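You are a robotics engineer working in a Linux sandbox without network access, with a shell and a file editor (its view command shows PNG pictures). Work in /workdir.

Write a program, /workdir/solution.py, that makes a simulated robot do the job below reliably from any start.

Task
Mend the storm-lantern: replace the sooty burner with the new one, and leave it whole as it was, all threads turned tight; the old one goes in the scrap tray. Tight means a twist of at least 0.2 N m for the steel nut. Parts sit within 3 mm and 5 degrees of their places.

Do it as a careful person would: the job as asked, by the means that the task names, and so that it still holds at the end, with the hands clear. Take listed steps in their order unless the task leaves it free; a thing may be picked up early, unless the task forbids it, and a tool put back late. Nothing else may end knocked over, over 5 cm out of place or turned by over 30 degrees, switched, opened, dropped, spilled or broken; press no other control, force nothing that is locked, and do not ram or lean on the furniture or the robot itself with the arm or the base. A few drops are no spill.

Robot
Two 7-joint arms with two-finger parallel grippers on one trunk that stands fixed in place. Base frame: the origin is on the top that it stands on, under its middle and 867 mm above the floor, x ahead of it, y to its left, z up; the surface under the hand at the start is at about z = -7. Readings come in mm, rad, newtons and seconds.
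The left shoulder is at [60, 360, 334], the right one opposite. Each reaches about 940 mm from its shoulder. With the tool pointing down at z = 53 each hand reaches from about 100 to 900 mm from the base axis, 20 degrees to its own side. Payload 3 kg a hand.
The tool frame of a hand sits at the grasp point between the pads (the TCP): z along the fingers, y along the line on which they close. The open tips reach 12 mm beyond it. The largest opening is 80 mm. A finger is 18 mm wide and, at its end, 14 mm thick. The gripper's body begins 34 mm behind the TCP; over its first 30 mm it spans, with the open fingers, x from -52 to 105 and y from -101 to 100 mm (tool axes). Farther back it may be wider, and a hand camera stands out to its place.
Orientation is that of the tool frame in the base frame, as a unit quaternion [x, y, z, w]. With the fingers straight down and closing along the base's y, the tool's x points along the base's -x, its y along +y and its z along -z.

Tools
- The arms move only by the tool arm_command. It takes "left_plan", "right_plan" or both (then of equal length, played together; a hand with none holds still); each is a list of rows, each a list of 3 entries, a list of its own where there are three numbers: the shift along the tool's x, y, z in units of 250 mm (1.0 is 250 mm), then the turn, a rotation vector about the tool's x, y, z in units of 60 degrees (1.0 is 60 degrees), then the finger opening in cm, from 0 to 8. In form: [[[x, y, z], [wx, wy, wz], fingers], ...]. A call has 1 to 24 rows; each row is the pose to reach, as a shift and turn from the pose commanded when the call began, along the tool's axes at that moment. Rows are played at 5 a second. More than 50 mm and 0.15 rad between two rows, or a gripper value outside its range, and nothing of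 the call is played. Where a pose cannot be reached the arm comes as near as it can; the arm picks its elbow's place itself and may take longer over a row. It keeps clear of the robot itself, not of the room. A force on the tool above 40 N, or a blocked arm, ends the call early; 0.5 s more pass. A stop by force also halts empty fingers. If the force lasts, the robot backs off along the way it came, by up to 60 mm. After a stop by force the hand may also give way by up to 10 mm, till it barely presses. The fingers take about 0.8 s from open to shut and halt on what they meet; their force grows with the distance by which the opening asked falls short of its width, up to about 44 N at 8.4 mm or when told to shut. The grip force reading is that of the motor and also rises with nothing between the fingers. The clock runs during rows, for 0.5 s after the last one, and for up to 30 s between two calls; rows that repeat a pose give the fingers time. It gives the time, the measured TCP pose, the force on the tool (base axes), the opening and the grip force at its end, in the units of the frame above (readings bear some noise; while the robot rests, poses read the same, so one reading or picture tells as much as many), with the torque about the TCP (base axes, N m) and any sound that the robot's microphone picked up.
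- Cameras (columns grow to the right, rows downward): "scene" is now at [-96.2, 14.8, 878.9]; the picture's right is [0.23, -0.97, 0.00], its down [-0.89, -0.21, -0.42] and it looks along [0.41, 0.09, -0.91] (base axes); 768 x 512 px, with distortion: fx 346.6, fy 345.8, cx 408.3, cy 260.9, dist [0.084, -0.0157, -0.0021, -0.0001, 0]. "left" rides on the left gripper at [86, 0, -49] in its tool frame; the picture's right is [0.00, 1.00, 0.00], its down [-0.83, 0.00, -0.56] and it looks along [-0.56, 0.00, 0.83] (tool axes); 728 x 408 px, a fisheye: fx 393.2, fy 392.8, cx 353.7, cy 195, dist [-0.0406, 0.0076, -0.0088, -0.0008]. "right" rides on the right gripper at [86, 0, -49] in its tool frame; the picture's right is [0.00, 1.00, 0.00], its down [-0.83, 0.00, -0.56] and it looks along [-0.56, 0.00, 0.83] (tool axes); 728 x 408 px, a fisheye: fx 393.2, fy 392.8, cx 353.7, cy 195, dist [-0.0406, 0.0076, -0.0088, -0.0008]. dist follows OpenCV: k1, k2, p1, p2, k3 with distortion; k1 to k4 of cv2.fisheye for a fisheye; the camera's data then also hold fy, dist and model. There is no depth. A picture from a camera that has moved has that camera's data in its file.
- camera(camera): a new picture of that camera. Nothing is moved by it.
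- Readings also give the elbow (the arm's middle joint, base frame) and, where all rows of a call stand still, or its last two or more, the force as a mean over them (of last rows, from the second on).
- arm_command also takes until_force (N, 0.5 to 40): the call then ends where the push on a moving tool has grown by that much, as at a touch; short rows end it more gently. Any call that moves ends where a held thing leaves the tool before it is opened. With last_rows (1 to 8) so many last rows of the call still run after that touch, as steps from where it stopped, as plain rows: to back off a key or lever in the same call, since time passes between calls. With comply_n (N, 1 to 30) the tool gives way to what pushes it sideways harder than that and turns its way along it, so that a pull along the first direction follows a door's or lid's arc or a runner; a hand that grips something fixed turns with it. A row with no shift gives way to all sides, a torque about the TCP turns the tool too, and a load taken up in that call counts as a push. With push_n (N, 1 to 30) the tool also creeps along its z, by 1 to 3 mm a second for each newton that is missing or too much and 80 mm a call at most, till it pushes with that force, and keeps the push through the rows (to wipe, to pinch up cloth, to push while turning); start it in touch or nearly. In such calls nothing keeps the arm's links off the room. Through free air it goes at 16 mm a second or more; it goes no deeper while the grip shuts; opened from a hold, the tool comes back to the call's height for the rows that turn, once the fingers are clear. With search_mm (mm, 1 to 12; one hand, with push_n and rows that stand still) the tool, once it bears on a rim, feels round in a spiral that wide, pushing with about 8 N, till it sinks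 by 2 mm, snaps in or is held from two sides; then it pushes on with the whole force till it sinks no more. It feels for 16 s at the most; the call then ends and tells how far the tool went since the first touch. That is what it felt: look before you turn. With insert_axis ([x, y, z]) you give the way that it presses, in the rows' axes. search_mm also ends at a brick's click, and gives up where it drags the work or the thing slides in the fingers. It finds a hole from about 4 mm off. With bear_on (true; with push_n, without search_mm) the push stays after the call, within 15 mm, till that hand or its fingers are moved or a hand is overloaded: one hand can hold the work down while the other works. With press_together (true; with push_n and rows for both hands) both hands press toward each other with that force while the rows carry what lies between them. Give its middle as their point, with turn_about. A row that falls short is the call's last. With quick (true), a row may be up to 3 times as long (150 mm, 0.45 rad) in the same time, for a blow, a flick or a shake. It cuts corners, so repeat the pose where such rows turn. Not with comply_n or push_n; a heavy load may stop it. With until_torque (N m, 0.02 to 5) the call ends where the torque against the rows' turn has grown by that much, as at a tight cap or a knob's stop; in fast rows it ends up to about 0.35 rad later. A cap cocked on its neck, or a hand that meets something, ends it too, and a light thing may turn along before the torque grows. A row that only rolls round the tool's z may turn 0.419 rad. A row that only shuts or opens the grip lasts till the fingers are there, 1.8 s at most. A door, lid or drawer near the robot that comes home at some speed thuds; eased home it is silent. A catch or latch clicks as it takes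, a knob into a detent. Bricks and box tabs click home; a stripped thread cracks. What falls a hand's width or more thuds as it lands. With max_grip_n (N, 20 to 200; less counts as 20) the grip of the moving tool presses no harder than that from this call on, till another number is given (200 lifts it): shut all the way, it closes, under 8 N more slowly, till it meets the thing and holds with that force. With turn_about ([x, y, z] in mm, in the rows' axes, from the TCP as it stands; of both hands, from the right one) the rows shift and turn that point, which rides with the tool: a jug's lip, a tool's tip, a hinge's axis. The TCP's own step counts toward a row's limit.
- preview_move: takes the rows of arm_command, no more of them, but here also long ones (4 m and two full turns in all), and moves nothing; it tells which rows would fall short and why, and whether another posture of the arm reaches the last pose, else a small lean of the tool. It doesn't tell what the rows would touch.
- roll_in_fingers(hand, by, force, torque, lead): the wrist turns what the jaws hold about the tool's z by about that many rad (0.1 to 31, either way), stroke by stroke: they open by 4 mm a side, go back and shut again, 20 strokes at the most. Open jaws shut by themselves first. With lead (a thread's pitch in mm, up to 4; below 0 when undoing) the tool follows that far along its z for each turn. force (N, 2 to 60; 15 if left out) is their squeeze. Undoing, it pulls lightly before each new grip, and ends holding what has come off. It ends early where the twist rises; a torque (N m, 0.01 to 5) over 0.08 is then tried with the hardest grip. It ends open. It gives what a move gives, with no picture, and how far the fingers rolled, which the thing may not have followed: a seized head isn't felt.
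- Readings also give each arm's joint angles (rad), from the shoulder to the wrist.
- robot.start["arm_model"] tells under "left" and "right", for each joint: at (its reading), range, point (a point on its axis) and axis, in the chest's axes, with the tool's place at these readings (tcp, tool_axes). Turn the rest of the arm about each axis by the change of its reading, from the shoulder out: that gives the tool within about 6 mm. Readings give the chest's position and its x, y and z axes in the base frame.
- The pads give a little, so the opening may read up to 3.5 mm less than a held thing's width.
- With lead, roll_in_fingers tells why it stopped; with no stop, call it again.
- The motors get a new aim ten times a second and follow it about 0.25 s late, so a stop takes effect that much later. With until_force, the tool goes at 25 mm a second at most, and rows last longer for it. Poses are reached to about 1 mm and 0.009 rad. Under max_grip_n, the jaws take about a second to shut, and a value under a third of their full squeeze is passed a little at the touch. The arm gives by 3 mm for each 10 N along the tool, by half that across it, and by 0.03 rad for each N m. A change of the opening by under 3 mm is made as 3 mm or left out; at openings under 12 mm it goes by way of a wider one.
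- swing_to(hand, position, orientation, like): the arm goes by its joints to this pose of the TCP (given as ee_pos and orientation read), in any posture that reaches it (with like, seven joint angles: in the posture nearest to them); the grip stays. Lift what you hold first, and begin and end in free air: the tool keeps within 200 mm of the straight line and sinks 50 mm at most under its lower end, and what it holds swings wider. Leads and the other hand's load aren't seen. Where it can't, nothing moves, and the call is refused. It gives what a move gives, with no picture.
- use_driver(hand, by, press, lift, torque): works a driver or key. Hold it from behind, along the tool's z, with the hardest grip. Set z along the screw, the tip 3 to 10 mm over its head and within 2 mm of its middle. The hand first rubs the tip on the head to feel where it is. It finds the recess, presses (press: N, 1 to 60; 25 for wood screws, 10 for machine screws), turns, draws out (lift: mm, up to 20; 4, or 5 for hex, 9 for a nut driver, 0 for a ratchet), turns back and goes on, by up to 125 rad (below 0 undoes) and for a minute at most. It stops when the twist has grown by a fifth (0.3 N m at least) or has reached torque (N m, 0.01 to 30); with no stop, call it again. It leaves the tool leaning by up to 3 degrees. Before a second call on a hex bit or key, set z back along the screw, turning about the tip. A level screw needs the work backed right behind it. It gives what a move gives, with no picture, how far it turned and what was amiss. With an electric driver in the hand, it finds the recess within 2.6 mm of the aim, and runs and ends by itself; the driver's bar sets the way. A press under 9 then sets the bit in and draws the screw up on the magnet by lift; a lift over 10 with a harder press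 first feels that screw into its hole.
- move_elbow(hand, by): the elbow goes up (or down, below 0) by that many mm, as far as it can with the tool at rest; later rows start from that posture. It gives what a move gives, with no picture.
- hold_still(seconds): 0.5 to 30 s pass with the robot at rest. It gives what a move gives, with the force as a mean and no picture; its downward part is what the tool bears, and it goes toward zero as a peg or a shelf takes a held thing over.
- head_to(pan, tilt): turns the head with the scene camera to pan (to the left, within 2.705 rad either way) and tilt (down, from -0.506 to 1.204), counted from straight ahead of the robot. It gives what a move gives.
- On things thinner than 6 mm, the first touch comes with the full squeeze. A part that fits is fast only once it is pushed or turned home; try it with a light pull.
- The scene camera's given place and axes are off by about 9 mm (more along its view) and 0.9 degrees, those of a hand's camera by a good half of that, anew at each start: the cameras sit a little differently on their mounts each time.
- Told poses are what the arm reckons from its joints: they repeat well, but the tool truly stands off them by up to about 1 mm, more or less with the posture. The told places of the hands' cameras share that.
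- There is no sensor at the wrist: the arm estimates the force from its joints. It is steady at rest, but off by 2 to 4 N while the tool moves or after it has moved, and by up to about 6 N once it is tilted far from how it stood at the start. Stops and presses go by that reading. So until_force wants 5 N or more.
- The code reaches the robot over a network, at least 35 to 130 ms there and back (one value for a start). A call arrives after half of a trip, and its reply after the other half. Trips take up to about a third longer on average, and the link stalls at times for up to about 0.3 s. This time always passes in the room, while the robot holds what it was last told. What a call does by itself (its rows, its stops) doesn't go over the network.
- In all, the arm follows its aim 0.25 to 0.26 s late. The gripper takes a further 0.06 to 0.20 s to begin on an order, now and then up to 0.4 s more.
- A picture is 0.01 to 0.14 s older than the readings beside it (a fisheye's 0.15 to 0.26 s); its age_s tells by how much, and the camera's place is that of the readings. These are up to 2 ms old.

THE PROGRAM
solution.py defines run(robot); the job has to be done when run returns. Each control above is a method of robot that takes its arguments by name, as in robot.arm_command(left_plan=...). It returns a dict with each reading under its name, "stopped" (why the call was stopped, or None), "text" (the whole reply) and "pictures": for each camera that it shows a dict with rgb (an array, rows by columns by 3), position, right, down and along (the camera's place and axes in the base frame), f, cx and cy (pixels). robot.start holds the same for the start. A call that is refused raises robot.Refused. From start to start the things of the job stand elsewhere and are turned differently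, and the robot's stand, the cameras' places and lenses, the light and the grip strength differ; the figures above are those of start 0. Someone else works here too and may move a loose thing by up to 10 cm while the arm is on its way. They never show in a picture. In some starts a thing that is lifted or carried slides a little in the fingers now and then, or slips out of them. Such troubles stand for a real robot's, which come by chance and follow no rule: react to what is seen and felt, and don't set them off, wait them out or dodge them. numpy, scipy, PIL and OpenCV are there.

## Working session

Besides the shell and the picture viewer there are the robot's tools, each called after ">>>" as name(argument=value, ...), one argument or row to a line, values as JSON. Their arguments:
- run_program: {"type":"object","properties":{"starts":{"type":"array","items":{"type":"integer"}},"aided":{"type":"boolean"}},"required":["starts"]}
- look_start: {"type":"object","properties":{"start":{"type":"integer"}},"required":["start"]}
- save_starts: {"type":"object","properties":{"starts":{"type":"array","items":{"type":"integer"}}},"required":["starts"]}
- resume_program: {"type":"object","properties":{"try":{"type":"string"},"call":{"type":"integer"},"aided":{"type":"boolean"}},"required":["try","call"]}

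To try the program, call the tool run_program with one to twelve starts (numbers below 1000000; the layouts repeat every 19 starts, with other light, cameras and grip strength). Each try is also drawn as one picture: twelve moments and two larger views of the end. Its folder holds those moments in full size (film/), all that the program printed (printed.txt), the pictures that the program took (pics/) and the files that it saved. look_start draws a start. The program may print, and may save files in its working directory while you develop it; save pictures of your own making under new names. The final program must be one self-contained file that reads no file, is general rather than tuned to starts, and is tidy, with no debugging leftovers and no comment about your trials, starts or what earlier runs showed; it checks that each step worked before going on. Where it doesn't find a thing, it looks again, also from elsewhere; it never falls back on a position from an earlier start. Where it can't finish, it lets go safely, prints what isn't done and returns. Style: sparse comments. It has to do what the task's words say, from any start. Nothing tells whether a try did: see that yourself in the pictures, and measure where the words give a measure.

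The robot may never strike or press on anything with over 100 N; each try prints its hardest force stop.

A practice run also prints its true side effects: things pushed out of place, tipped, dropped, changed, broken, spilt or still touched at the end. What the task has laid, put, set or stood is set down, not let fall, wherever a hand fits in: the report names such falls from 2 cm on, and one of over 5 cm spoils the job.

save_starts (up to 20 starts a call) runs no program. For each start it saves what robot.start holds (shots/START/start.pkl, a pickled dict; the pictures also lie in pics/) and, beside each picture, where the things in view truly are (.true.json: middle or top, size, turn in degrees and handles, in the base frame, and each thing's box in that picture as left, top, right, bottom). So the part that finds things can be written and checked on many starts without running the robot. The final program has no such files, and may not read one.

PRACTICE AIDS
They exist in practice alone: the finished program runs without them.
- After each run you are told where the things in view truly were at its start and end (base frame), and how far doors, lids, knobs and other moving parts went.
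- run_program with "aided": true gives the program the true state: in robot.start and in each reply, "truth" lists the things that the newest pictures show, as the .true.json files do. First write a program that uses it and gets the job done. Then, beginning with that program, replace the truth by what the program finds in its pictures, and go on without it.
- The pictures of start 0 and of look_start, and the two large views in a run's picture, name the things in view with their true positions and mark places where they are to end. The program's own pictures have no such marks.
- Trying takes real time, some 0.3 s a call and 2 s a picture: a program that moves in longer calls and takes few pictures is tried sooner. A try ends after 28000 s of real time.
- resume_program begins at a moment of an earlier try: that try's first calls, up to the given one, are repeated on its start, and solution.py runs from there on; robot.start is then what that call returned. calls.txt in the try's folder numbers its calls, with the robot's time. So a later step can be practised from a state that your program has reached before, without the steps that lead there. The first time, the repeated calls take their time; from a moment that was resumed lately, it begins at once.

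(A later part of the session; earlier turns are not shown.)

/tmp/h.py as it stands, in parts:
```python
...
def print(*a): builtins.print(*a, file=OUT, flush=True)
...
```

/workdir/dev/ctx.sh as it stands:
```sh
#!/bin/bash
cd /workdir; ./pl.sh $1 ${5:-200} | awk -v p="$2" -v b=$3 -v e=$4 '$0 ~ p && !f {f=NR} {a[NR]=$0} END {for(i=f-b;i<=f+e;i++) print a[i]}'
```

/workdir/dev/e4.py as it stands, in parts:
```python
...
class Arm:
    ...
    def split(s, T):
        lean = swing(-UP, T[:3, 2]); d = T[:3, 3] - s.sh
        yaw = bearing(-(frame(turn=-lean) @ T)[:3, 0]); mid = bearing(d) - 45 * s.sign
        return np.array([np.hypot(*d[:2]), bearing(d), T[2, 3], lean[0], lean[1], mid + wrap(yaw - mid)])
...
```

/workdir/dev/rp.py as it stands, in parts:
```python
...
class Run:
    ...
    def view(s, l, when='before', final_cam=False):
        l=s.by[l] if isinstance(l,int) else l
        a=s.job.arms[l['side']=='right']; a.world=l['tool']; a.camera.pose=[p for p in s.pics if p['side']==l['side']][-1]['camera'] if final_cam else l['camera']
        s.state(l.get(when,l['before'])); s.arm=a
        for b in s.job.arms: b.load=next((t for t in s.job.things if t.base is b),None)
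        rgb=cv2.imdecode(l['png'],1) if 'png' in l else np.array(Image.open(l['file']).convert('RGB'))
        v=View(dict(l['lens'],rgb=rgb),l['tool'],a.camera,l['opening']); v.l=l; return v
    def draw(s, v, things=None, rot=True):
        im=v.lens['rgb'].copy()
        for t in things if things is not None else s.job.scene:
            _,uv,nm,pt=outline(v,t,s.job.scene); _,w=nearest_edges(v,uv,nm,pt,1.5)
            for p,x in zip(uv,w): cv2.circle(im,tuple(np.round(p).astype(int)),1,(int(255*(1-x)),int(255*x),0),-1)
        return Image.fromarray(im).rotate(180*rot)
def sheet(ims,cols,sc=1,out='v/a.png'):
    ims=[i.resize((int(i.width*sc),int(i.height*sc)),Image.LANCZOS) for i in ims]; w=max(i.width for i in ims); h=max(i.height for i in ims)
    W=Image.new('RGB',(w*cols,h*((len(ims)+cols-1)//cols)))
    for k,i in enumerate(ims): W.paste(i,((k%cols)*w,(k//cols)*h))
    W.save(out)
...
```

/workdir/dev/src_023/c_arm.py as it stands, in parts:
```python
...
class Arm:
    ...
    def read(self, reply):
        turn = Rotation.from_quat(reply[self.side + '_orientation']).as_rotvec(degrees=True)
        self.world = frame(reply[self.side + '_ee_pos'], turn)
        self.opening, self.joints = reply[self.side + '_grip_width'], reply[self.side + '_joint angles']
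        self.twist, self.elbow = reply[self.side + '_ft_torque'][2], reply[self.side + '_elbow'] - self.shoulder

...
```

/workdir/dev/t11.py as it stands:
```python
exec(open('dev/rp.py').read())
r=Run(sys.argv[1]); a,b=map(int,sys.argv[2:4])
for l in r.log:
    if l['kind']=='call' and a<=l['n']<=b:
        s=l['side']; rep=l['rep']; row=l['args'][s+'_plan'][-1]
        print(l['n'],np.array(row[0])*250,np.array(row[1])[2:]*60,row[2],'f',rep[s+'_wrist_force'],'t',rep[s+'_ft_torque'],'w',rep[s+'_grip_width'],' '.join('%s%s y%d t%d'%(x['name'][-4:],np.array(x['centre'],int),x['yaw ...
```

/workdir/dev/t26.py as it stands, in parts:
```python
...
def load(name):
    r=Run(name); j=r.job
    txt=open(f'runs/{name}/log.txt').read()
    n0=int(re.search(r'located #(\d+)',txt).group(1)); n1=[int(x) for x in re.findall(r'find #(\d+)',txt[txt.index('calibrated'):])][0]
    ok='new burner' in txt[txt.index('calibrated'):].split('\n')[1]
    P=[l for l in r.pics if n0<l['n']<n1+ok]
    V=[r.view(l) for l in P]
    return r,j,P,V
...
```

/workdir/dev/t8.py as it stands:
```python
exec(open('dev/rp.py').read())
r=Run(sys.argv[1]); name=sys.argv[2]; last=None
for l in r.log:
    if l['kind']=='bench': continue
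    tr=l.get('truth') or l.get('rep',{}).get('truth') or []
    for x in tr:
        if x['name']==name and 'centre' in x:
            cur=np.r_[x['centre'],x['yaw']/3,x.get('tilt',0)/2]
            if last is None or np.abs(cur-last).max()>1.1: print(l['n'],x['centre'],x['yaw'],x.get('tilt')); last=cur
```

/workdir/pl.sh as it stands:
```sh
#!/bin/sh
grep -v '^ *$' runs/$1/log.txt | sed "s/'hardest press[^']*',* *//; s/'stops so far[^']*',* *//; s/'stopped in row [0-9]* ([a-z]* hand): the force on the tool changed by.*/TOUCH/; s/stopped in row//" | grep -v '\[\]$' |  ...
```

```bash
cd /workdir && ./pl.sh 023_start65 170 | sed -n '/DONE.*prepare/,/the nut left/p' | grep -E 'turn|grip|DONE' | cut -c1-150; python dev/t11.py 023_start65 301 307; python dev/t11.py 023_start65 324 333; python dev/t8.py 023_start65 'red lantern tank' | tail -12;  python dev/t8.py 023_start65 'scrap tray' | tail -5
```

```text
 289.5 DONE #136 prepare [] real 439
 311.6 grip #147 l [276.4 93.5 180.7] off [0.2 -0.2 0.5] yaw -244 lean 0 w 26.1 gf 38.1 f [-0.4 0. 0.2] elb 658 nut [277 94 173] err [-0.8 -0.3 -0.8]
 315.0 turn 296 w 26.1 tz -0.04 [(93, -91), (173, -154), (173, -91)]
 328.6 grip #156 l [276.2 94. 181.1] off [-0.1 0. -0.] yaw -244 lean 0 w 26.2 gf 29.6 f [-1.6 1.9 2.9] elb 656 nut [277 94 173] err [-0.7 -0. 0.1]
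 332.1 turn 296 w 26.2 tz -0.1 [(93, -90), (174, 142), (173, -90)]
 343.6 grip #164 l [275.8 94.4 181.8] off [-0.4 0.4 0.] yaw -244 lean 0 w 26.2 gf 29.7 f [-0.8 1.9 1.] elb 654 nut [276 94 174] err [0.2 0. -0.2]
 347.0 turn 296 w 26.2 tz 0.0 [(93, -91), (175, 78), (173, -91)]
 360.4 grip #174 l [276.3 94.8 183.] off [0.2 0.5 0.3] yaw -244 lean 0 w 25.9 gf 29.9 f [-1.1 1.7 1.] elb 651 nut [277 94 175] err [-0.9 0.3 -0.3]
 363.8 turn 296 w 25.9 tz -0.03 [(93, -91), (176, 14), (173, -91)]
 375.3 grip #182 l [276.3 94.5 183.5] off [-0. -0. -0.] yaw -244 lean 0 w 25.6 gf 29.6 f [-1.2 0.4 1.1] elb 647 nut [277 95 176] err [-0.7 -0.5 -0.5]
 378.7 turn 296 w 25.6 tz -0.09 [(93, -91), (177, -50), (173, -91)]
 392.0 grip #192 l [276.6 94.3 185.] off [0.1 -0.4 0.4] yaw -244 lean 0 w 25.6 gf 29.5 f [-0.6 3.2 0.9] elb 640 nut [277 95 177] err [-0.5 -0.3 -0.4]
 395.5 turn 296 w 25.6 tz -0.06 [(93, -91), (178, -114), (173, -91)]
 406.9 grip #200 l [276.5 94.9 185.2] off [0.1 -0. -0.2] yaw -244 lean 0 w 25.8 gf 29.0 f [-0.2 1.6 1.8] elb 631 nut [277 95 178] err [-0.6 -0.1 -0.6]
 410.3 turn 296 w 25.8 tz -0.09 [(93, -91), (178, -178), (173, -91)]
 424.0 grip #210 l [276.5 94.7 186.4] off [0.1 -0.2 0.4] yaw -244 lean 0 w 26.1 gf 29.5 f [-0.3 0.7 0.6] elb 656 nut [277 95 178] err [-0.6 -0.1 -0.]
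 427.4 turn 296 w 26.1 tz 0.09 [(93, -91), (179, 118), (173, -91)]
 460.9 DONE #226 unscrew ['nut'] real 657
 476.1 grip #235 l [274.8 -15.4 180.4] off [-0. 0.1 -0.1] yaw -253 lean 0 w 25.6 gf 38.0 f [-0.5 3. 0.2] elb 655 nut [275 -15 173] err [-0.2 -0.5 -0.5
 479.6 turn 296 w 25.6 tz -0.11 [(93, -91), (-2, -54), (173, -155)]
 493.0 grip #245 l [274.6 -15.7 180.8] off [-0. -0.3 -0.6] yaw -253 lean 0 w 25.9 gf 29.5 f [-0.9 1.4 0.4] elb 656 nut [275 -16 173] err [-0.4 0.6 0.4
 496.4 turn 296 w 25.9 tz -0.09 [(93, -91), (-2, -54), (174, 142)]
 507.9 grip #253 l [274.7 -15.8 182.] off [-0. -0.1 -0.2] yaw -254 lean 0 w 26.1 gf 29.6 f [-0.2 2.8 0.8] elb 656 nut [275 -16 174] err [-0.3 0.3 0.2]
 511.3 turn 296 w 26.1 tz -0.15 [(93, -91), (-2, -54), (175, 78)]
 522.8 grip #261 l [274.8 -16. 183.3] off [-0.1 -0.1 0.2] yaw -253 lean 0 w 26.2 gf 29.8 f [-1. 1.9 0.6] elb 655 nut [275 -16 175] err [-0.1 0.1 0.1]
 526.2 turn 296 w 26.2 tz -0.13 [(93, -91), (-2, -54), (176, 14)]
 541.9 grip #272 l [274.8 -15.7 184.2] off [0.2 -0.1 0.4] yaw -253 lean 0 w 26.2 gf 30.3 f [0.1 1.6 0.7] elb 656 nut [275 -16 176] err [-0.4 0.4 -0.2]
 545.3 turn 296 w 26.2 tz -0.2 [(93, -91), (-2, -54), (177, -50)]
 558.5 grip #282 l [274.7 -15.5 184.8] off [-0.1 0.3 0.2] yaw -253 lean 0 w 26.1 gf 30.0 f [-0.1 2.4 0.4] elb 656 nut [275 -16 177] err [-0.2 0.2 -0.4
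 562.0 turn 296 w 26.1 tz -0.11 [(93, -91), (-2, -54), (178, -114)]
 575.5 grip #292 l [275.3 -16.1 185.5] off [0.4 -0.2 0.1] yaw -253 lean 0 w 25.8 gf 29.6 f [0.4 0.6 -0.1] elb 656 nut [275 -16 178] err [-0.1 0.1 -0.6
 579.0 turn 296 w 25.6 tz -0.02 [(93, -91), (-2, -54), (178, -180)]
 592.4 grip #302 l [274.6 -16.3 186.4] off [-0.7 -0.3 -0.] yaw -253 lean 0 w 25.6 gf 29.2 f [1. 2.4 2.2] elb 655 nut [275 -16 178] err [0.3 0. 0.4]
 595.9 turn 296 w 25.6 tz -0.16 [(93, -91), (-2, -54), (179, 117)]
301 [ 0.4  0.3 21.9] [0.] 3.6 f [0.9, 2.9, 0.7] t [-0.28, 0.07, -0.11] w 35.7 tank[276  39  93] y-91 t0 rner[280 220  23] y-136 t0
302 [0. 0. 0.] [0.] 1.2 f [1.0, 2.4, 2.2] t [-0.24, 0.13, -0.1] w 25.6 tank[276  39  93] y-91 t0 rner[280 220  23] y-136 t0
303 [ 0.   0.  -0.8] [64.] 1.2 f [-0.3, 2.6, -0.6] t [-0.33, -0.06, -0.16] w 25.6 tank[276  39  93] y-91 t0 rner[280 220  23] y-136 t0
304 [  0.   0. -18.] [-0.] 1.2 f [-1.1, 1.5, -2.3] t [-0.08, -0.04, -0.18] w 25.6 tank[276  39  93] y-91 t0 rner[280 220  23] y-136 t0
306 [   0.     0.  -140.3] [-0.] 1.2 f [-0.2, 2.7, -0.8] t [-0.24, -0.12, -0.13] w 12.2 tank[276  39  93] y-91 t0 rner[280 220  23] y-136 t0
307 [ 0. -0.  0.] [0.] 3.6 f [0.8, 2.7, -0.9] t [-0.29, -0.02, -0.14] w 36.1 tank[276  39  93] y-91 t0 rner[280 220  23] y-136 t0
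324 [ 0.1  0.  22.1] [0.] 3.6 f [0.0, 1.0, 1.0] t [-0.1, -0.05, -0.06] w 36.0 tank[276  39  93] y-91 t0 rner[280 220  23] y-136 t0
325 [0. 0. 0.] [0.] 1.2 f [0.0, 1.1, 1.4] t [-0.11, -0.06, -0.05] w 25.9 tank[276  39  93] y-91 t0 rner[280 220  23] y-136 t0
326 [ 0.   0.  -0.8] [64.] 1.2 f [0.6, -0.5, -0.6] t [-0.22, 0.11, -0.1] w 26.1 tank[265 -74  93] y83 t0 rner[280 220  23] y-136 t0
327 [  0.   0. -18.] [0.] 1.2 f [0.2, 1.7, -1.0] t [-0.14, 0.04, -0.04] w 26.1 tank[265 -74  93] y83 t0 rner[280 220  23] y-136 t0
329 [-0. -0. 18.] [0.] 1.2 f [0.8, 2.4, -0.8] t [-0.12, 0.08, -0.04] w 25.9 tank[265 -73  93] y83 t0 rner[280 220  23] y-136 t0
330 [ 0. -0.  0.] [0.] 3.6 f [0.8, 1.1, 0.8] t [-0.08, 0.1, -0.06] w 36.0 tank[265 -73  93] y83 t0 rner[280 220  23] y-136 t0
331 [  0.   0. -36.] [0.] 3.6 f [0.2, 2.2, -0.7] t [-0.06, 0.08, -0.21] w 36.0 tank[265 -73  93] y83 t0 rner[280 220  23] y-136 t0
333 [  0.    0.  -16.6] [0.] 8.0 f [-1.2, 0.6, -0.3] t [-0.09, -0.2, -0.13] w 79.6 tank[265 -73  93] y83 t0 rner[280 220  23] y-136 t0
1 [276.0, 38.0, 93.0] -91.0 0
182 [276.0, 40.0, 93.0] -91.0 0
326 [265.0, -74.0, 93.0] 83.0 0
19 [331.0, -131.0, 11.0] -83.0 0
326 [365.0, -127.0, 11.0] -112.0 0
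```

```bash
cd /workdir && python - <<'E'
import pickle
L=pickle.load(open('runs/023_start65/log.pkl','rb'))
for l in L:
    if 302<=l.get('n',0)<=333:
        tr=l['rep'].get('truth') if l['kind']=='call' else l['truth']
        print(l['n'],l['kind'],[(x['name'][:9],x['centre'],x['yaw'],x.get('tilt')) for x in tr or [] if x['name'] in('steel nut','red lantern hood') and x['centre'][2]>50], l['rep']['left_ee_pos'] if l['kind']=='call' else '')
l=[l for l in L if l.get('n')==326][0]; print(l['rep']['text'][-700:])
E
ls runs/023_start65; grep -n -i -E 'thread|nut' runs/023_start65/*.txt | grep -v log.txt | head
```

```text
302 call [('red lante', [275.0, 38.0, 173.0], -91.0, 0), ('steel nut', [275.0, -16.0, 178.0], -180.0, 0)] [274.6, -16.3, 186.4]
303 call [('red lante', [275.0, 38.0, 173.0], -91.0, 0), ('steel nut', [275.0, -16.0, 179.0], 117.0, 0)] [274.7, -16.4, 186.7]
304 call [('red lante', [275.0, 38.0, 173.0], -91.0, 0), ('steel nut', [275.0, -17.0, 197.0], 117.0, 0)] [274.9, -17.0, 204.6]
305 pic [('red lante', [275.0, 38.0, 173.0], -91.0, 0), ('steel nut', [275.0, -17.0, 197.0], 117.0, 0)] 
306 call [('red lante', [275.0, 38.0, 173.0], -91.0, 0), ('steel nut', [275.0, -16.0, 179.0], 115.0, 0)] [274.9, -16.7, 293.1]
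307 call [('red lante', [275.0, 38.0, 173.0], -91.0, 0), ('steel nut', [275.0, -16.0, 179.0], 115.0, 0)] [275.0, -16.9, 293.4]
308 call [('red lante', [275.0, 38.0, 173.0], -91.0, 0), ('steel nut', [275.0, -16.0, 179.0], 115.0, 0)] [275.6, -15.9, 422.5]
309 call [('red lante', [275.0, 38.0, 173.0], -91.0, 0), ('steel nut', [275.0, -16.0, 179.0], 115.0, 0)] [275.2, -15.7, 452.6]
312 call [('red lante', [275.0, 38.0, 173.0], -91.0, 0), ('steel nut', [275.0, -16.0, 179.0], 115.0, 0)] [275.6, -16.3, 422.3]
313 pic [('red lante', [275.0, 38.0, 173.0], -91.0, 0), ('steel nut', [275.0, -16.0, 179.0], 115.0, 0)] 
314 call [('red lante', [275.0, 38.0, 173.0], -91.0, 0), ('steel nut', [275.0, -16.0, 179.0], 115.0, 0)] [273.9, -20.3, 310.0]
316 pic [('red lante', [275.0, 38.0, 173.0], -91.0, 0), ('steel nut', [275.0, -16.0, 179.0], 115.0, 0)] 
317 call [('red lante', [275.0, 38.0, 173.0], -91.0, 0), ('steel nut', [275.0, -16.0, 179.0], 115.0, 0)] [274.1, -17.6, 239.3]
318 call [('red lante', [275.0, 38.0, 173.0], -91.0, 0), ('steel nut', [275.0, -16.0, 179.0], 115.0, 0)] [274.1, -16.6, 222.5]
320 pic [('red lante', [275.0, 38.0, 173.0], -91.0, 0), ('steel nut', [275.0, -16.0, 179.0], 115.0, 0)] 
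321 call [('red lante', [275.0, 38.0, 173.0], -91.0, 0), ('steel nut', [275.0, -16.0, 179.0], 115.0, 0)] [274.3, -15.7, 214.8]
322 call [('red lante', [275.0, 38.0, 173.0], -91.0, 0), ('steel nut', [275.0, -16.0, 179.0], 115.0, 0)] [275.4, -17.1, 211.4]
323 call [('red lante', [275.0, 38.0, 173.0], -91.0, 0), ('steel nut', [275.0, -16.0, 179.0], 115.0, 0)] [274.8, -16.3, 208.6]
324 call [('red lante', [275.0, 38.0, 173.0], -91.0, 0), ('steel nut', [275.0, -16.0, 179.0], 115.0, 0)] [275.0, -16.1, 186.2]
325 call [('red lante', [275.0, 38.0, 173.0], -91.0, 0), ('steel nut', [275.0, -16.0, 179.0], 115.0, 0)] [275.0, -16.2, 186.3]
326 call [('red lante', [265.0, -74.0, 173.0], 82.0, 0), ('steel nut', [272.0, -20.0, 179.0], -70.0, 0)] [274.6, -17.2, 186.5]
327 call [('red lante', [265.0, -74.0, 173.0], 82.0, 0), ('steel nut', [273.0, -19.0, 197.0], -71.0, 0)] [274.6, -16.6, 205.0]
328 pic [('red lante', [265.0, -74.0, 173.0], 82.0, 0), ('steel nut', [273.0, -19.0, 197.0], -71.0, 0)] 
329 call [('red lante', [265.0, -73.0, 173.0], 82.0, 0), ('steel nut', [272.0, -19.0, 179.0], -69.0, 0)] [274.6, -16.4, 186.6]
330 call [('red lante', [265.0, -73.0, 173.0], 82.0, 0), ('steel nut', [272.0, -19.0, 179.0], -69.0, 0)] [274.6, -16.4, 186.6]
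331 call [('red lante', [265.0, -73.0, 173.0], 82.0, 0), ('steel nut', [272.0, -19.0, 179.0], -69.0, 0)] [274.3, -16.5, 223.2]
332 pic [('red lante', [265.0, -73.0, 173.0], 82.0, 0), ('steel nut', [272.0, -19.0, 179.0], -69.0, 0)] 
333 call [('red lante', [265.0, -73.0, 173.0], 82.0, 0), ('steel nut', [272.0, -19.0, 179.0], -69.0, 0)] [274.1, -16.3, 239.8]
.5, -0.6]
left_ft_torque: [-0.22, 0.11, -0.1]
left_grip_width: 26.1
left_finger_force: 29.7
left_joint angles: [1.093, -0.089, -0.038, 2.604, -0.01, 0.627, 1.813]
left_elbow: [88.2, 314.1, 656.1]
right_ee_pos: [380.3, -770.0, 450.0]
right_orientation: [0.341, 0.94, 0.001, 0.001]
right_wrist_force: [-0.2, -1.1, -1.0]
right_ft_torque: [0.25, -0.14, 0.2]
right_grip_width: 80.0
right_finger_force: 0.1
right_joint angles: [0.503, -0.471, -1.175, 1.902, -0.435, 1.443, 0.126]
right_elbow: [-4.1, -482.1, 629.8]
left joints allow a turn about the tool's z of: [5.411, -0.175]
chest position: [0.2, 0.0, 333.8]
chest axes: [[1.0, 0.0, 0.0], [0.0, 1.0, 0.0], [0.0, 0.0, 1.0]]
head pan, tilt: [0.07, 1.138]
calls.txt
film
film.png
log.pkl
log.txt
pics
printed.txt
solution.py
```

```bash
cd /workdir && dev/ctx.sh 023_start50 'met something' 4 4 190; echo; ./pl.sh 023_start50 190 | grep -B3 -A3 'met something' | tail -7; echo == 58; dev/ctx.sh 023_start58 'lies under' 3 4 190;  dev/ctx.sh 023_start58 'met something' 5 4 190; echo == 64; dev/ctx.sh 023_start64 'met something' 1 4 190; dev/ctx.sh 023_start64 'did not go' 24 0 250 | cut -c1-20,85-250 | head -12;  dev/ctx.sh 023_start64 'did not go' 3 4 200; echo == 53; dev/ctx.sh 023_start53 'out of reach' 5 14 190
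```

```text
 130.6 DONE #78 allot [] real 240
 165.5 swing l [0.5 -0.5 -1.2 1.9 -0.4 1.5 0.1] [379 769 450] 
 174.8 watch #87 r new burner [188 38 29] err [0.6 0.2 -0.8] s0.65
 180.0 #91 right [187.9 39.1 28.7] f [1.6, -0.8, 0.7] [TOUCH
Trying again: the hand met something
 192.6 watch #97 r new burner [188 38 29] err [0.8 -0.2 -0.5] s0.68
 197.4 #101 right [185.3 44.2 34.6] f [-0.1, -0.2, 0.8] [TOUCH
Trying again: the hand met something
 212.6 FISH #107 new burner [188 38 29] err [-2.2 -3.8 -5.2] tilt 90/0

1011.9 turn -280 w 25.8 tz 0.03 [(98, -55), (183, -101), (13, 127)]
1018.5 watch #577 l lantern [226 -99 98] err [0.2 0. -0.3] yaw -55 e0.1 s0.66 | nut [195 -54 183] err [-0.4 0.1 -0.5] s0.71 rel [55. -0.1 185.5]
1023.6 #581 left [195. -55.3 205.2] f [0.5, -0.2, 2.4] [TOUCH
Trying again: the hand met something
1030.2 swing l [1.2 -0.2 0.1 2.5 0. 0.8 1.] [194 -53 261] 
1031.5 watch #589 l lantern [226 -99 98] err [0.5 0.1 -0.3] yaw -55 e0.2 s0.66 | nut [195 -54 183] err [-0.1 0. -0.6] s0.75 rel [54.9 -0.1 185.5]
1038.5 grip #594 l [194.4 -53.7 190.2] off [-0.5 0.3 -0.2] yaw -13 lean 0 w 26.6 gf 18.4 f [1.3 -0.2 0.2] elb 656 nut [194 -54 183] err [0.9 0. -0.6]
== 58
 472.2 turn 296 w 25.8 tz -0.02 [(98, -101), (3, -163), (184, 104)]
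 484.7 watch #268 l nut [360 -321 72] err [0.3 -0.2 0.4] tilt 1/0 s0.87 rel [-0.5 -0. 0.3]
 489.7 #270 left [360. -320.7 17.] f [-0.5, 0.4, 2.3] [TOUCH
Trying again: something lies under the nut
 495.7 watch #274 l nut [360 -320 73] err [0.3 -0.3 -0.3] tilt 0/1 s0.86 rel [-0.6 -0. 0.4]
 501.0 #276 left [360.5 -320.7 17.] f [-1.9, 0.1, 0.9] [TOUCH
 503.5 watch #279 l nut [360 -319 3] err [0. 0.7 0.8] s0.80
 503.5 DONE #279 unscrew ['nut'] real 760
 783.2 watch #459 l lantern [249 -30 98] err [-0.4 0.7 -1.1] yaw -101 e-0.1 s0.69 | hood [249 -30 215] err [0.6 -0.2 -0.8] yaw -101 e0.1 s0.53 rel [0.3 -0.1 -0.5]
 792.4 watch #465 l lantern [249 -30 98] err [-0.3 0.4 -1.1] yaw -101 e-0.2 s0.63 | hood [248 -30 178] err [0.7 0.3 -0.8] yaw -102 e0.5 s0.62 rel [-0.1 0. 168.]
 792.4 DONE #465 install ['hood'] real 1087
 801.8 watch #470 l nut [361 -241 3] err [-0.4 0.4 0.1] s0.75
 806.7 #474 left [360.5 -240.7 17.3] f [-0.8, 1.1, 2.5] [TOUCH
Trying again: the hand met something
 817.9 watch #480 l nut [361 -241 3] err [-0. 0.6 0.1] s0.77
 822.3 grip #483 l [360.7 -240.3 11.] off [-0.2 0. -0.1] yaw -210 lean 0 w 25.8 gf 27.1 f [-0.7 0. 1.1] elb 481 nut [361 -241 3] err [-0. 0.6 0.1]
 823.9 DROP nut [360.9 -240.3 150.1]
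 828.2 #485 left [360.9 -240.4 186.] f [-1.0, 1.0, 1.6] ['heard: thud']
== 64
1116.3 #669 left [314.7 -12. 14.7] f [1.6, 1.7, -0.5] [TOUCH
Trying again: the hand met something
1127.7 watch #675 l nut [315 -13 1] err [0.2 0.2 -0.1] s0.62
1133.9 grip #679 l [315.4 -12.1 8.4] off [0.2 0.7 -0.5] yaw -18 lean 0 w 25.8 gf 25.2 f [0.3 0.5 -0.3] elb 579 nut [315 -12 1] err [0.2 -0.8 -0.1]
1142.3 swing l [1.2 -0. 0. 2.3 0. 0.9 -0.1] [207 -131 277] 
1143.4 watch #687 l lantern [224 -185 95] err [0.7 1.1 -0.] yaw -72 e0.4 s0.70 | nut [207 -132 240] err [0.5 -0.6 -0.] tilt 1/0 s0.61 rel [-0. -0. -0.6]
Trying again: the ne
 695.2 find #377 1 s
 695.2 located #377 
 704.2 watch #381 l 
 711.2 grip #386 l [7 f [1.3 -0.7 -1.6] elb 611 new burner [167 -22 25] err [0.8 0.5 0.4]
 718.0 watch #392 l w burner [224 -185 226] err [0.9 0.4 -0.3] s0.57 rel [0.1 0. 0.1]
 720.4 watch #394 l w burner [224 -184 84] err [1.1 -0.6 -0.2] tilt 4/0 s0.48 rel [0.5 0. 0.4]
 725.5 #398 left [22
 726.9 watch #400 l w burner [225 -183 84] err [0.4 -0.1 0.6] tilt 1/4 s0.48 rel [1. 0. 0.1]
 730.4 #402 left [22
 731.6 watch #404 l new burner [225 -186 83] err [0. 0.6 0.7] tilt 1/4 s0.48 rel [1. 0. 0.1]
 734.5 #406 left [22
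 771.2 watch #436 l new burner [339 -80 84] err [0.6 0.3 -0.4] tilt 4/5 s0.59 rel [0.3 0. 0.3]
 776.6 #438 left [340.2 -80.8 25.7] f [1.5, 1.1, 0.4] [TOUCH
 779.1 watch #441 l new burner [340 -82 16] err [0.1 0.4 0.5] tilt 2/0 s0.58
Trying again: the new burner did not go into its place
 787.9 watch #446 l new burner [340 -82 16] err [0. 0.4 -0.3] tilt 2/0 s0.55
 794.9 grip #451 l [340.1 -81.9 24.9] off [0.2 -0.6 0.2] yaw -150 lean 4 w 33.0 gf 25.1 f [0.9 1.6 -1.4] elb 568 new burner [340 -82 16] err [0. 0.4 -0.3] tilt 2/0
 800.6 watch #456 l lantern [227 -185 95] err [-0.2 1.2 -0.1] yaw -70 e0.1 s0.68 | new burner [224 -179 229] err [1. -2.2 -1.5] tilt 0/2 s0.45 rel [-1.9 0.9 0.7]
 803.4 watch #458 l lantern [227 -185 95] err [-0.1 1.1 -0.1] yaw -70 e-0.3 s0.62 | new burner [226 -181 88] err [0.5 -1.3 -1.2] tilt 2/3 s0.40 rel [-1.1 0.8 0.3]
== 53
 258.4 find #113 1 s0.67 new burner [367 363 9] err [1.6 -0.6 -1.2] tilt 90/90
 258.4 located #113 new burner [367 363 9] err [1.6 -0.6 -1.2] tilt 90/90 s0.67
 268.8 swing r [1.1 0.9 0.2 1.1 -0.4 1.1 -1.8] [359 362 200] 
 271.0 watch #120 r new burner [367 363 9] err [0.2 -0.8 -0.9] tilt 90/90 s0.68
 277.8 grip #125 r [363.8 362.7 7.2] off [-0.4 0.5 -0.8] yaw 180 lean 10 w 33.2 gf 29.7 f [-0.1 1.2 1.] elb 366 new burner [367 363 9] err [0.2 -0.8 -0.9] tilt 90/90
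 285.0 #127 right [359. 360.7 371.8] f [0.4, 0.9, -1.7] ['right hand out of reach, approached as far as the arm can: row 12 (row 12: the arm is stretched; short by 10.0']
Trying again: a pose was out of reach
 299.5 swing r [0.5 -0.1 0. 2.1 0.7 1.7 0.9] [358 -19 411] 
 309.4 watch #136 r new burner [357 -17 83] err [0.1 -0.8 0.4] tilt 50/51 s0.60 rel [13.1 -0.1 0.9]
 311.3 #137 right [358.5 -19.3 32.9] f [0.0, 1.0, -0.2] ['the right wrist leant on something, up to 5 N']
 315.1 #138 right [358.9 -19.4 9.5] f [-0.8, 1.2, 0.9] ['the right wrist leant on something, up to 7 N', TOUCH
 317.8 watch #141 r new burner [356 -18 13] err [0.7 -0.1 -0.1] tilt 52/52 s0.66
 326.4 watch #146 r new burner [356 -18 13] err [-0. 0.3 0.1] tilt 52/52 s0.76
 331.2 grip #149 r [358.2 -18.8 10.5] off [0.1 0.1 -0.8] yaw -28 lean 2 w 33.2 gf 28.1 f [-0.3 1. 1.] elb 579 new burner [356 -18 13] err [-0. 0.3 0.1] tilt 52/52
 347.8 watch #156 r new burner [280 -19 92] err [0.8 -0.9 0.1] tilt 1/0 s0.71 rel [8.4 -0.1 -8.]
 353.3 #158 right [279.2 -19.2 21.1] f [-1.3, 1.0, 0.0] [TOUCH
 356.1 watch #161 r new burner [279 -19 24] err [0.4 -0.6 -0.9] s0.77
 356.1 DONE #161 prepare [] real 507
 366.1 swing r [1.2 0.1 0.1 1.9 -0. 1.1 1.] [245 204 340] 
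 368.0 watch #168 r lantern [230 151 94] err [1. -0.2 -0.9] yaw -105 e0.4 s0.71 | nut [244 205 174] err [1.2 -1. -1.] s0.72 rel [55. -0.3 180.6]
```

```bash
cd /workdir && python - <<'E'
import pickle,re
for run,ns in (('023_start50',(91,101,581)),('023_start58',(270,474)),('023_start64',(669,398,402)),('023_start53',(137,))):
    L=pickle.load(open(f'runs/{run}/log.pkl','rb'))
    for l in L:
        if l.get('n') in ns and l['kind']=='call':
            s=l['side']; print(run,l['n'],[x[:260] for x in l['rep']['text'].split('\n') if not x.startswith(('clock','left_','right_','chest','head ','left j','right j','stops'))], l['rep'][s+'_joint angles'])
E
grep -c 'met something' runs/02[0-2]*/log.txt runs/019*/log.txt | grep -v ':0'
```

```text
023_start50 91 ["stopped in row 6 (right hand): the force on the tool changed by as much as was asked; the commanded pose now lies on the row's line, as far along as the tool got"] [1.485, 0.415, -0.106, 2.431, -0.738, 0.667, -0.457]
023_start50 101 ["stopped in row 5 (right hand): the force on the tool changed by as much as was asked; the commanded pose now lies on the row's line, as far along as the tool got"] [1.471, 0.515, -0.051, 2.225, -0.468, 1.023, -0.298]
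023_start50 581 ["stopped in row 4 (left hand): the force on the tool changed by as much as was asked; the commanded pose now lies on the row's line, as far along as the tool got"] [0.524, -0.173, 0.749, 2.585, 0.178, 0.686, 1.384]
023_start58 270 ["stopped in row 14 (left hand): the force on the tool changed by as much as was asked; the commanded pose now lies on the row's line, as far along as the tool got"] [1.018, 1.068, 0.194, 1.236, -0.216, 0.867, 0.208]
023_start58 474 ["stopped in row 6 (left hand): the force on the tool changed by as much as was asked; the commanded pose now lies on the row's line, as far along as the tool got"] [1.283, 0.85, -0.192, 1.665, 0.241, 0.653, -1.559]
023_start64 398 ["stopped in row 5 (left hand): the force on the tool changed by as much as was asked; the commanded pose now lies on the row's line, as far along as the tool got"] [1.312, 0.482, -0.03, 2.105, -0.042, 0.611, -0.501]
023_start64 402 ["stopped in row 6 (left hand): the force on the tool changed by as much as was asked; the commanded pose now lies on the row's line, as far along as the tool got"] [1.312, 0.48, -0.028, 2.087, -0.056, 0.642, -0.496]
023_start64 669 ["stopped in row 7 (left hand): the force on the tool changed by as much as was asked; the commanded pose now lies on the row's line, as far along as the tool got"] [0.846, 0.449, 0.087, 2.506, -0.183, 0.192, -0.778]
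023_start53 137 ['the right wrist leant on something, up to 5 N'] [0.524, 0.555, 0.091, 2.222, 0.86, 1.011, 0.417]
runs/020_start50/log.txt:3
runs/020_start54/log.txt:2
```

```bash
cd /workdir && cat > /tmp/v.py <<'E'
exec(open('dev/rp.py').read())
ims=[]
for name,ns in (('023_start58',(268,470,494)),('023_start50',(87,97,577))):
    r=Run(name)
    for n in ns: ims.append(r.draw(r.view(n,'after')))
sheet(ims,2)
E
python /tmp/v.py; python dev/t11.py 023_start58 471 476 | cut -c1-110;  python dev/t11.py 023_start50 88 92;  python dev/t11.py 023_start50 578 582 | cut -c1-140
```

```text
471 [-0.3 -0.3  8.1] [-0.] 3.6 f [-1.5, 0.7, 0.4] t [0.02, -0.06, 0.03] w 35.1 tank[249 -30  98] y-101 t0 rner
472 [ 0.9 -0.2  2.7] [-0.] 3.6 f [-1.1, 0.6, 1.3] t [0.02, -0.04, -0.04] w 35.1 tank[249 -30  98] y-101 t0 rne
473 [0.1 0.8 3.8] [-0.] 3.6 f [-1.1, 0.9, 1.3] t [-0.11, -0.01, 0.06] w 35.1 tank[249 -30  98] y-101 t0 rner[2
474 [-0.1 -0.8 21.8] [-0.] 3.6 f [-0.8, 1.1, 2.5] t [0.07, -0.08, -0.08] w 35.1 tank[249 -30  97] y-101 t0 rne
475 [  0.1   0.6 -15.6] [-0.] 3.6 f [-2.4, 0.8, 0.7] t [-0.12, -0.16, -0.14] w 35.1 tank[249 -30  98] y-101 t0
476 [  -0.1    0.3 -137.1] [-0.] 3.6 f [-1.5, -1.0, 1.0] t [0.04, -0.06, -0.17] w 35.1 tank[249 -30  98] y-101
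88 [ 2.8 -0.1  9. ] [0.] 4.8 f [0.9, -1.5, 2.8] t [0.37, 0.12, -0.05] w 48.0 tank[237 -95  98] y-56 t0 rner[188  38  29] y54 t0
89 [-1.4 -0.7  2.2] [-0.] 4.8 f [1.0, -2.6, 3.9] t [0.48, 0.19, -0.02] w 48.0 tank[237 -95  98] y-56 t0 rner[188  38  29] y54 t0
90 [-1.7  0.4  3.4] [-0.] 4.8 f [0.2, -0.1, 3.4] t [0.21, 0.07, -0.14] w 48.0 tank[237 -95  98] y-56 t0 rner[188  38  29] y54 t0
91 [ 0.5  0.5 21.6] [-0.] 4.8 f [1.6, -0.8, 0.7] t [0.24, -0.04, -0.02] w 48.0 tank[237 -95  98] y-56 t0 rner[188  38  29] y54 t0
92 [ -0.4  -0.4 -18. ] [-0.] 4.8 f [0.9, -0.6, 1.1] t [0.23, -0.04, -0.05] w 48.0 tank[237 -95  98] y-56 t0 rner[188  38  29] y54 t0
578 [0.2 0.2 7.3] [0.] 3.6 f [0.0, -0.1, -0.3] t [0.07, -0.12, -0.16] w 35.8 tank[226 -99  98] y-55 t0 rner[226 -99  67] y85 t0
579 [ 0.4 -0.1  3.3] [0.] 3.6 f [0.4, -0.7, 1.1] t [0.06, -0.1, -0.15] w 35.8 tank[226 -99  98] y-55 t0 rner[226 -99  67] y85 t0
580 [-0.4 -0.4  2.6] [0.] 3.6 f [-0.3, -0.9, 1.1] t [0.06, -0.06, -0.21] w 35.8 tank[226 -99  98] y-55 t0 rner[226 -99  67] y85 t0
581 [ 0.3  0.3 21.3] [0.] 3.6 f [0.5, -0.2, 2.4] t [0.14, 0.12, -0.09] w 35.8 tank[226 -99  98] y-55 t0 rner[226 -99  67] y85 t0
582 [-0.1 -0.1 -6.6] [0.] 3.6 f [-0.4, -0.2, -0.9] t [0.05, -0.05, -0.13] w 35.8 tank[226 -99  98] y-55 t0 rner[226 -99  67] y85 t0
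```

View /workdir/v/a.png

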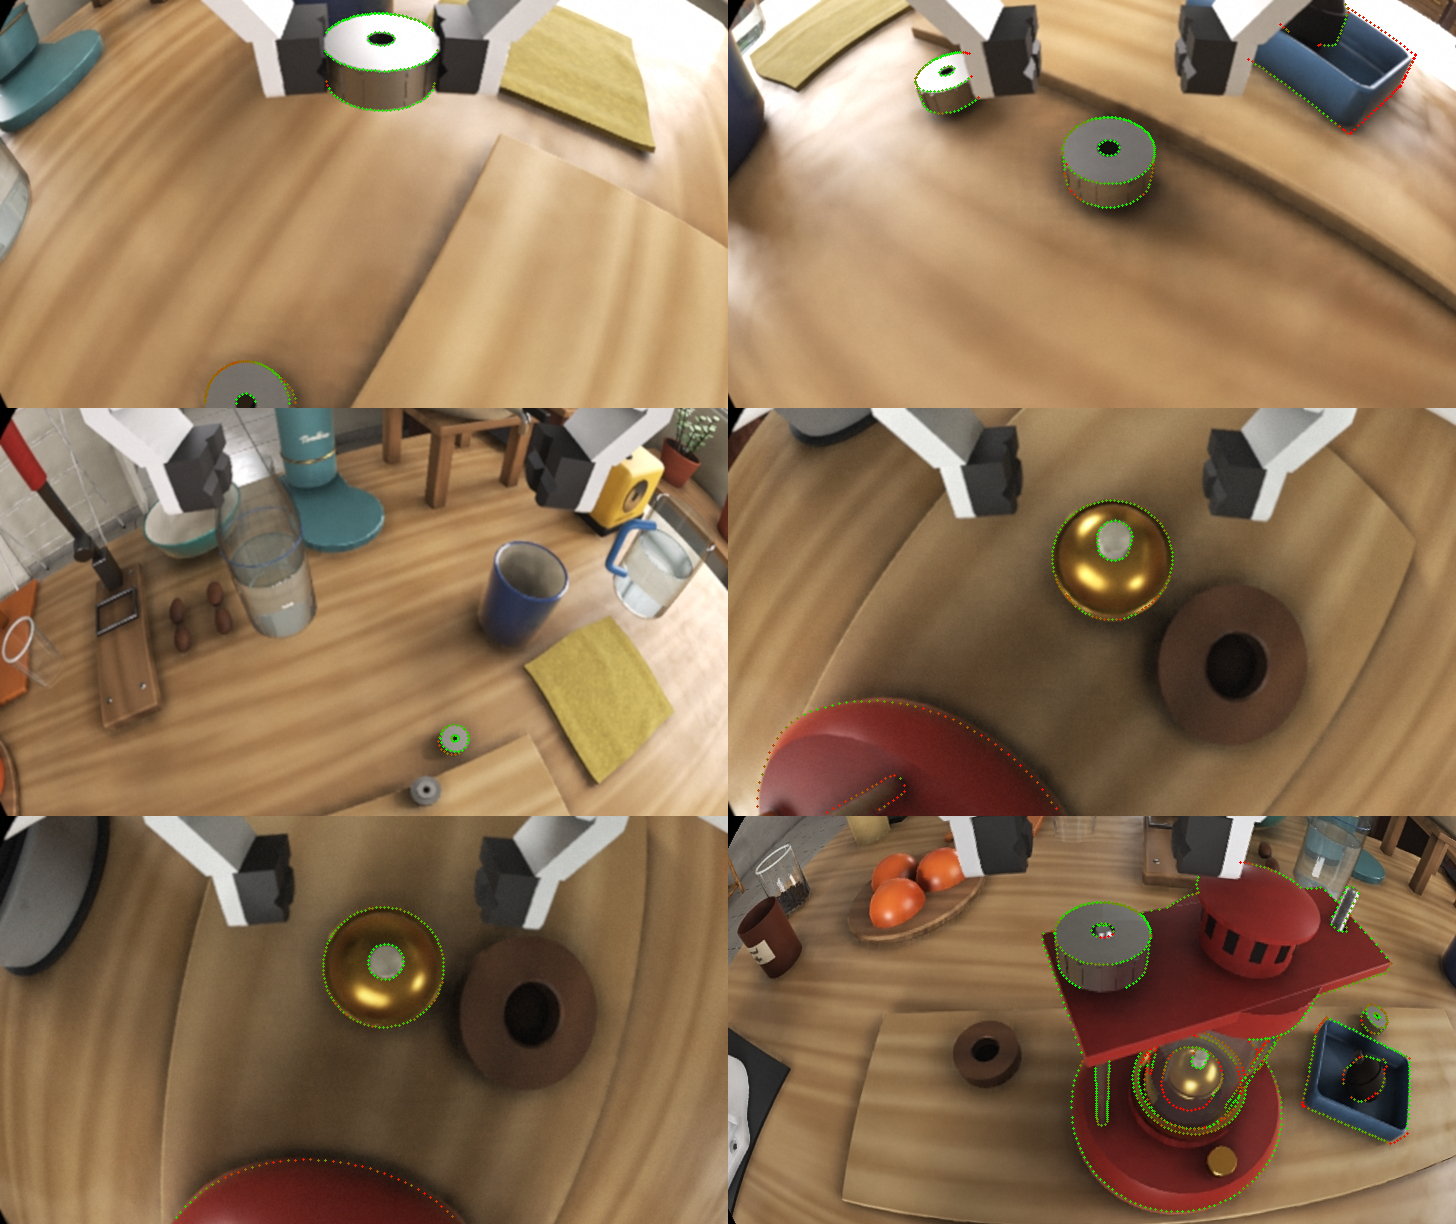

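```bash
cd /workdir && python dev/t8.py 023_start50 'red lantern tank' | head; python dev/t11.py 023_start50 98 112 | cut -c1-140; ./pl.sh 020_start50 170 | grep -B3 'met something' | head -16; ./pl.sh 020_start54 170 | grep -B2 'met something' | head
```

```text
1 [237.0, -95.0, 98.0] -56.0 0
140 [233.0, -96.0, 98.0] -56.0 0
399 [226.0, -99.0, 98.0] -55.0 0
716 [228.0, -99.0, 98.0] -55.0 0
98 [ 4.4 -0.1  9.4] [0.] 4.8 f [1.2, -0.5, 2.0] t [0.41, 0.01, -0.07] w 48.0 tank[237 -95  98] y-56 t0 rner[188  38  29] y54 t0
99 [-3.3  0.3  2.5] [0.] 4.8 f [1.2, -0.1, 3.0] t [0.46, 0.08, -0.08] w 48.0 tank[237 -95  98] y-56 t0 rner[188  38  29] y54 t0
100 [-1.2  0.3  2.5] [0.] 4.8 f [0.9, 0.3, 2.5] t [0.44, 0.06, -0.04] w 48.0 tank[237 -95  98] y-56 t0 rner[188  38  29] y54 t0
101 [-0.   0.  22.1] [0.] 4.8 f [-0.1, -0.2, 0.8] t [0.41, 0.04, 0.02] w 48.0 tank[237 -95  98] y-56 t0 rner[188  38  29] y54 t0
102 [  0.   -0.  -10.4] [0.] 4.8 f [1.1, -1.9, 0.3] t [0.46, 0.08, -0.05] w 48.0 tank[237 -95  98] y-56 t0 rner[188  38  29] y54 t0
103 [ 127.    -0.  -151.4] [0.] 5.6 f [1.5, -1.0, -0.8] t [0.35, 0.12, 0.04] w 56.0 tank[237 -95  98] y-56 t0 rner[188  38  29] y54 t0
104 [  6.8 -14.4   5.7] [60.9] 5.6 f [1.0, -1.5, 0.8] t [0.16, 0.08, 0.02] w 56.0 tank[237 -95  98] y-56 t0 rner[188  38  29] y54 t0
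106 [-59.5   0.  163.4] [0.] 5.6 f [-0.2, -0.7, 1.9] t [0.2, -0.11, -0.09] w 56.0 tank[237 -95  98] y-56 t0 rner[188  38  29] y54 t0
107 [ 0.  0. 45.] [0.] 5.6 f [2.3, -0.8, 2.7] t [0.18, 0.12, -0.09] w 56.0 tank[237 -95  98] y-56 t0 rner[188  38  29] y54 t0
108 [0. 0. 0.] [0.] 1.9 f [2.4, -0.6, 2.7] t [0.15, 0.12, -0.09] w 33.8 tank[237 -95  98] y-56 t0 rner[189  37  29] y55 t0
109 [  2.7   0.  -31.5] [0.] 1.9 f [0.3, -2.3, -1.7] t [0.17, 0.07, -0.05] w 33.8 tank[237 -95  98] y-56 t0 rner[194  43  60] y55 t0
110 [  74.4   -0.  -204.5] [0.] 1.9 f [0.0, -0.6, 2.5] t [0.26, -0.1, 0.0] w 18.0 tank[237 -95  98] y-56 t0 rner[194  43  29] y55 t0
111 [ 0. -0.  0.] [0.] 4.8 f [0.0, -0.7, 2.4] t [0.26, -0.1, 0.0] w 48.0 tank[237 -95  98] y-56 t0 rner[194  43  29] y55 t0
112 [  64.8   -0.9 -132.9] [-108.7] 8.0 f [0.8, -1.8, 0.1] t [0.4, 0.11, 0.0] w 80.0 tank[237 -95  98] y-56 t0 rner[194  43  29] y55 t0
 155.1 swing l [0.5 -0.5 -1.2 1.9 -0.4 1.5 0.1] [379 769 450] 
 164.9 watch #84 r new burner [188 38 29] err [0.5 -0. -1.5] s0.66
 168.9 #86 right [187.7 39.8 29.1] f [-0.3, 0.1, 3.1] [TOUCH
Trying again: the hand met something
 181.0 watch #92 r new burner [188 38 29] err [0.9 0.6 -0.6] s0.68
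 185.7 #96 right [185.2 45.2 35.] f [0.0, -0.5, 2.9] [TOUCH
Trying again: the hand met something
--
 658.8 watch #364 l lantern [235 -101 98] err [0.3 0.5 -0.2] yaw -56 e-0.3 s0.76 | sooty burner [235 -101 67] err [1.8 -0.4 -4.6] s0.36 rel [-1.6 -0.8 66.2]
 661.2 watch #366 l lantern [235 -101 98] err [-0.1 0.2 -0.3] yaw -56 e0.3 s0.69 | sooty burner [235 -101 67] err [0.2 0.4 -4.7] s0.45 rel [-0.1 -0.3 66.3]
 666.5 #370 left [235.3 -100.7 74.6] f [-0.5, -0.1, 1.5] [TOUCH
Trying again: the hand met something
 234.2 watch #127 l lantern [293 372 92] err [-2.7 -3.2 0.1] yaw -96 e-1.4 s0.60 | nut [299 427 172] err [-2.5 -3.7 2.8] s0.73 rel [54.9 0.9 183.4]
 239.2 #131 left [302.9 425.6 194.2] f [0.8, 2.6, 3.0] [TOUCH
Trying again: the hand met something
--
2158.5 watch #1363 r lantern [339 350 92] err [0.5 -0. 0.] yaw 168 e-0.2 s0.60 | nut [285 362 178] err [0.9 -0. -0.1] s0.68 rel [-54.9 0.4 186.5]
2161.9 #1365 right [285.4 362.3 199.2] f [-1.2, 0.0, 2.6] [TOUCH
Trying again: the hand met something
```

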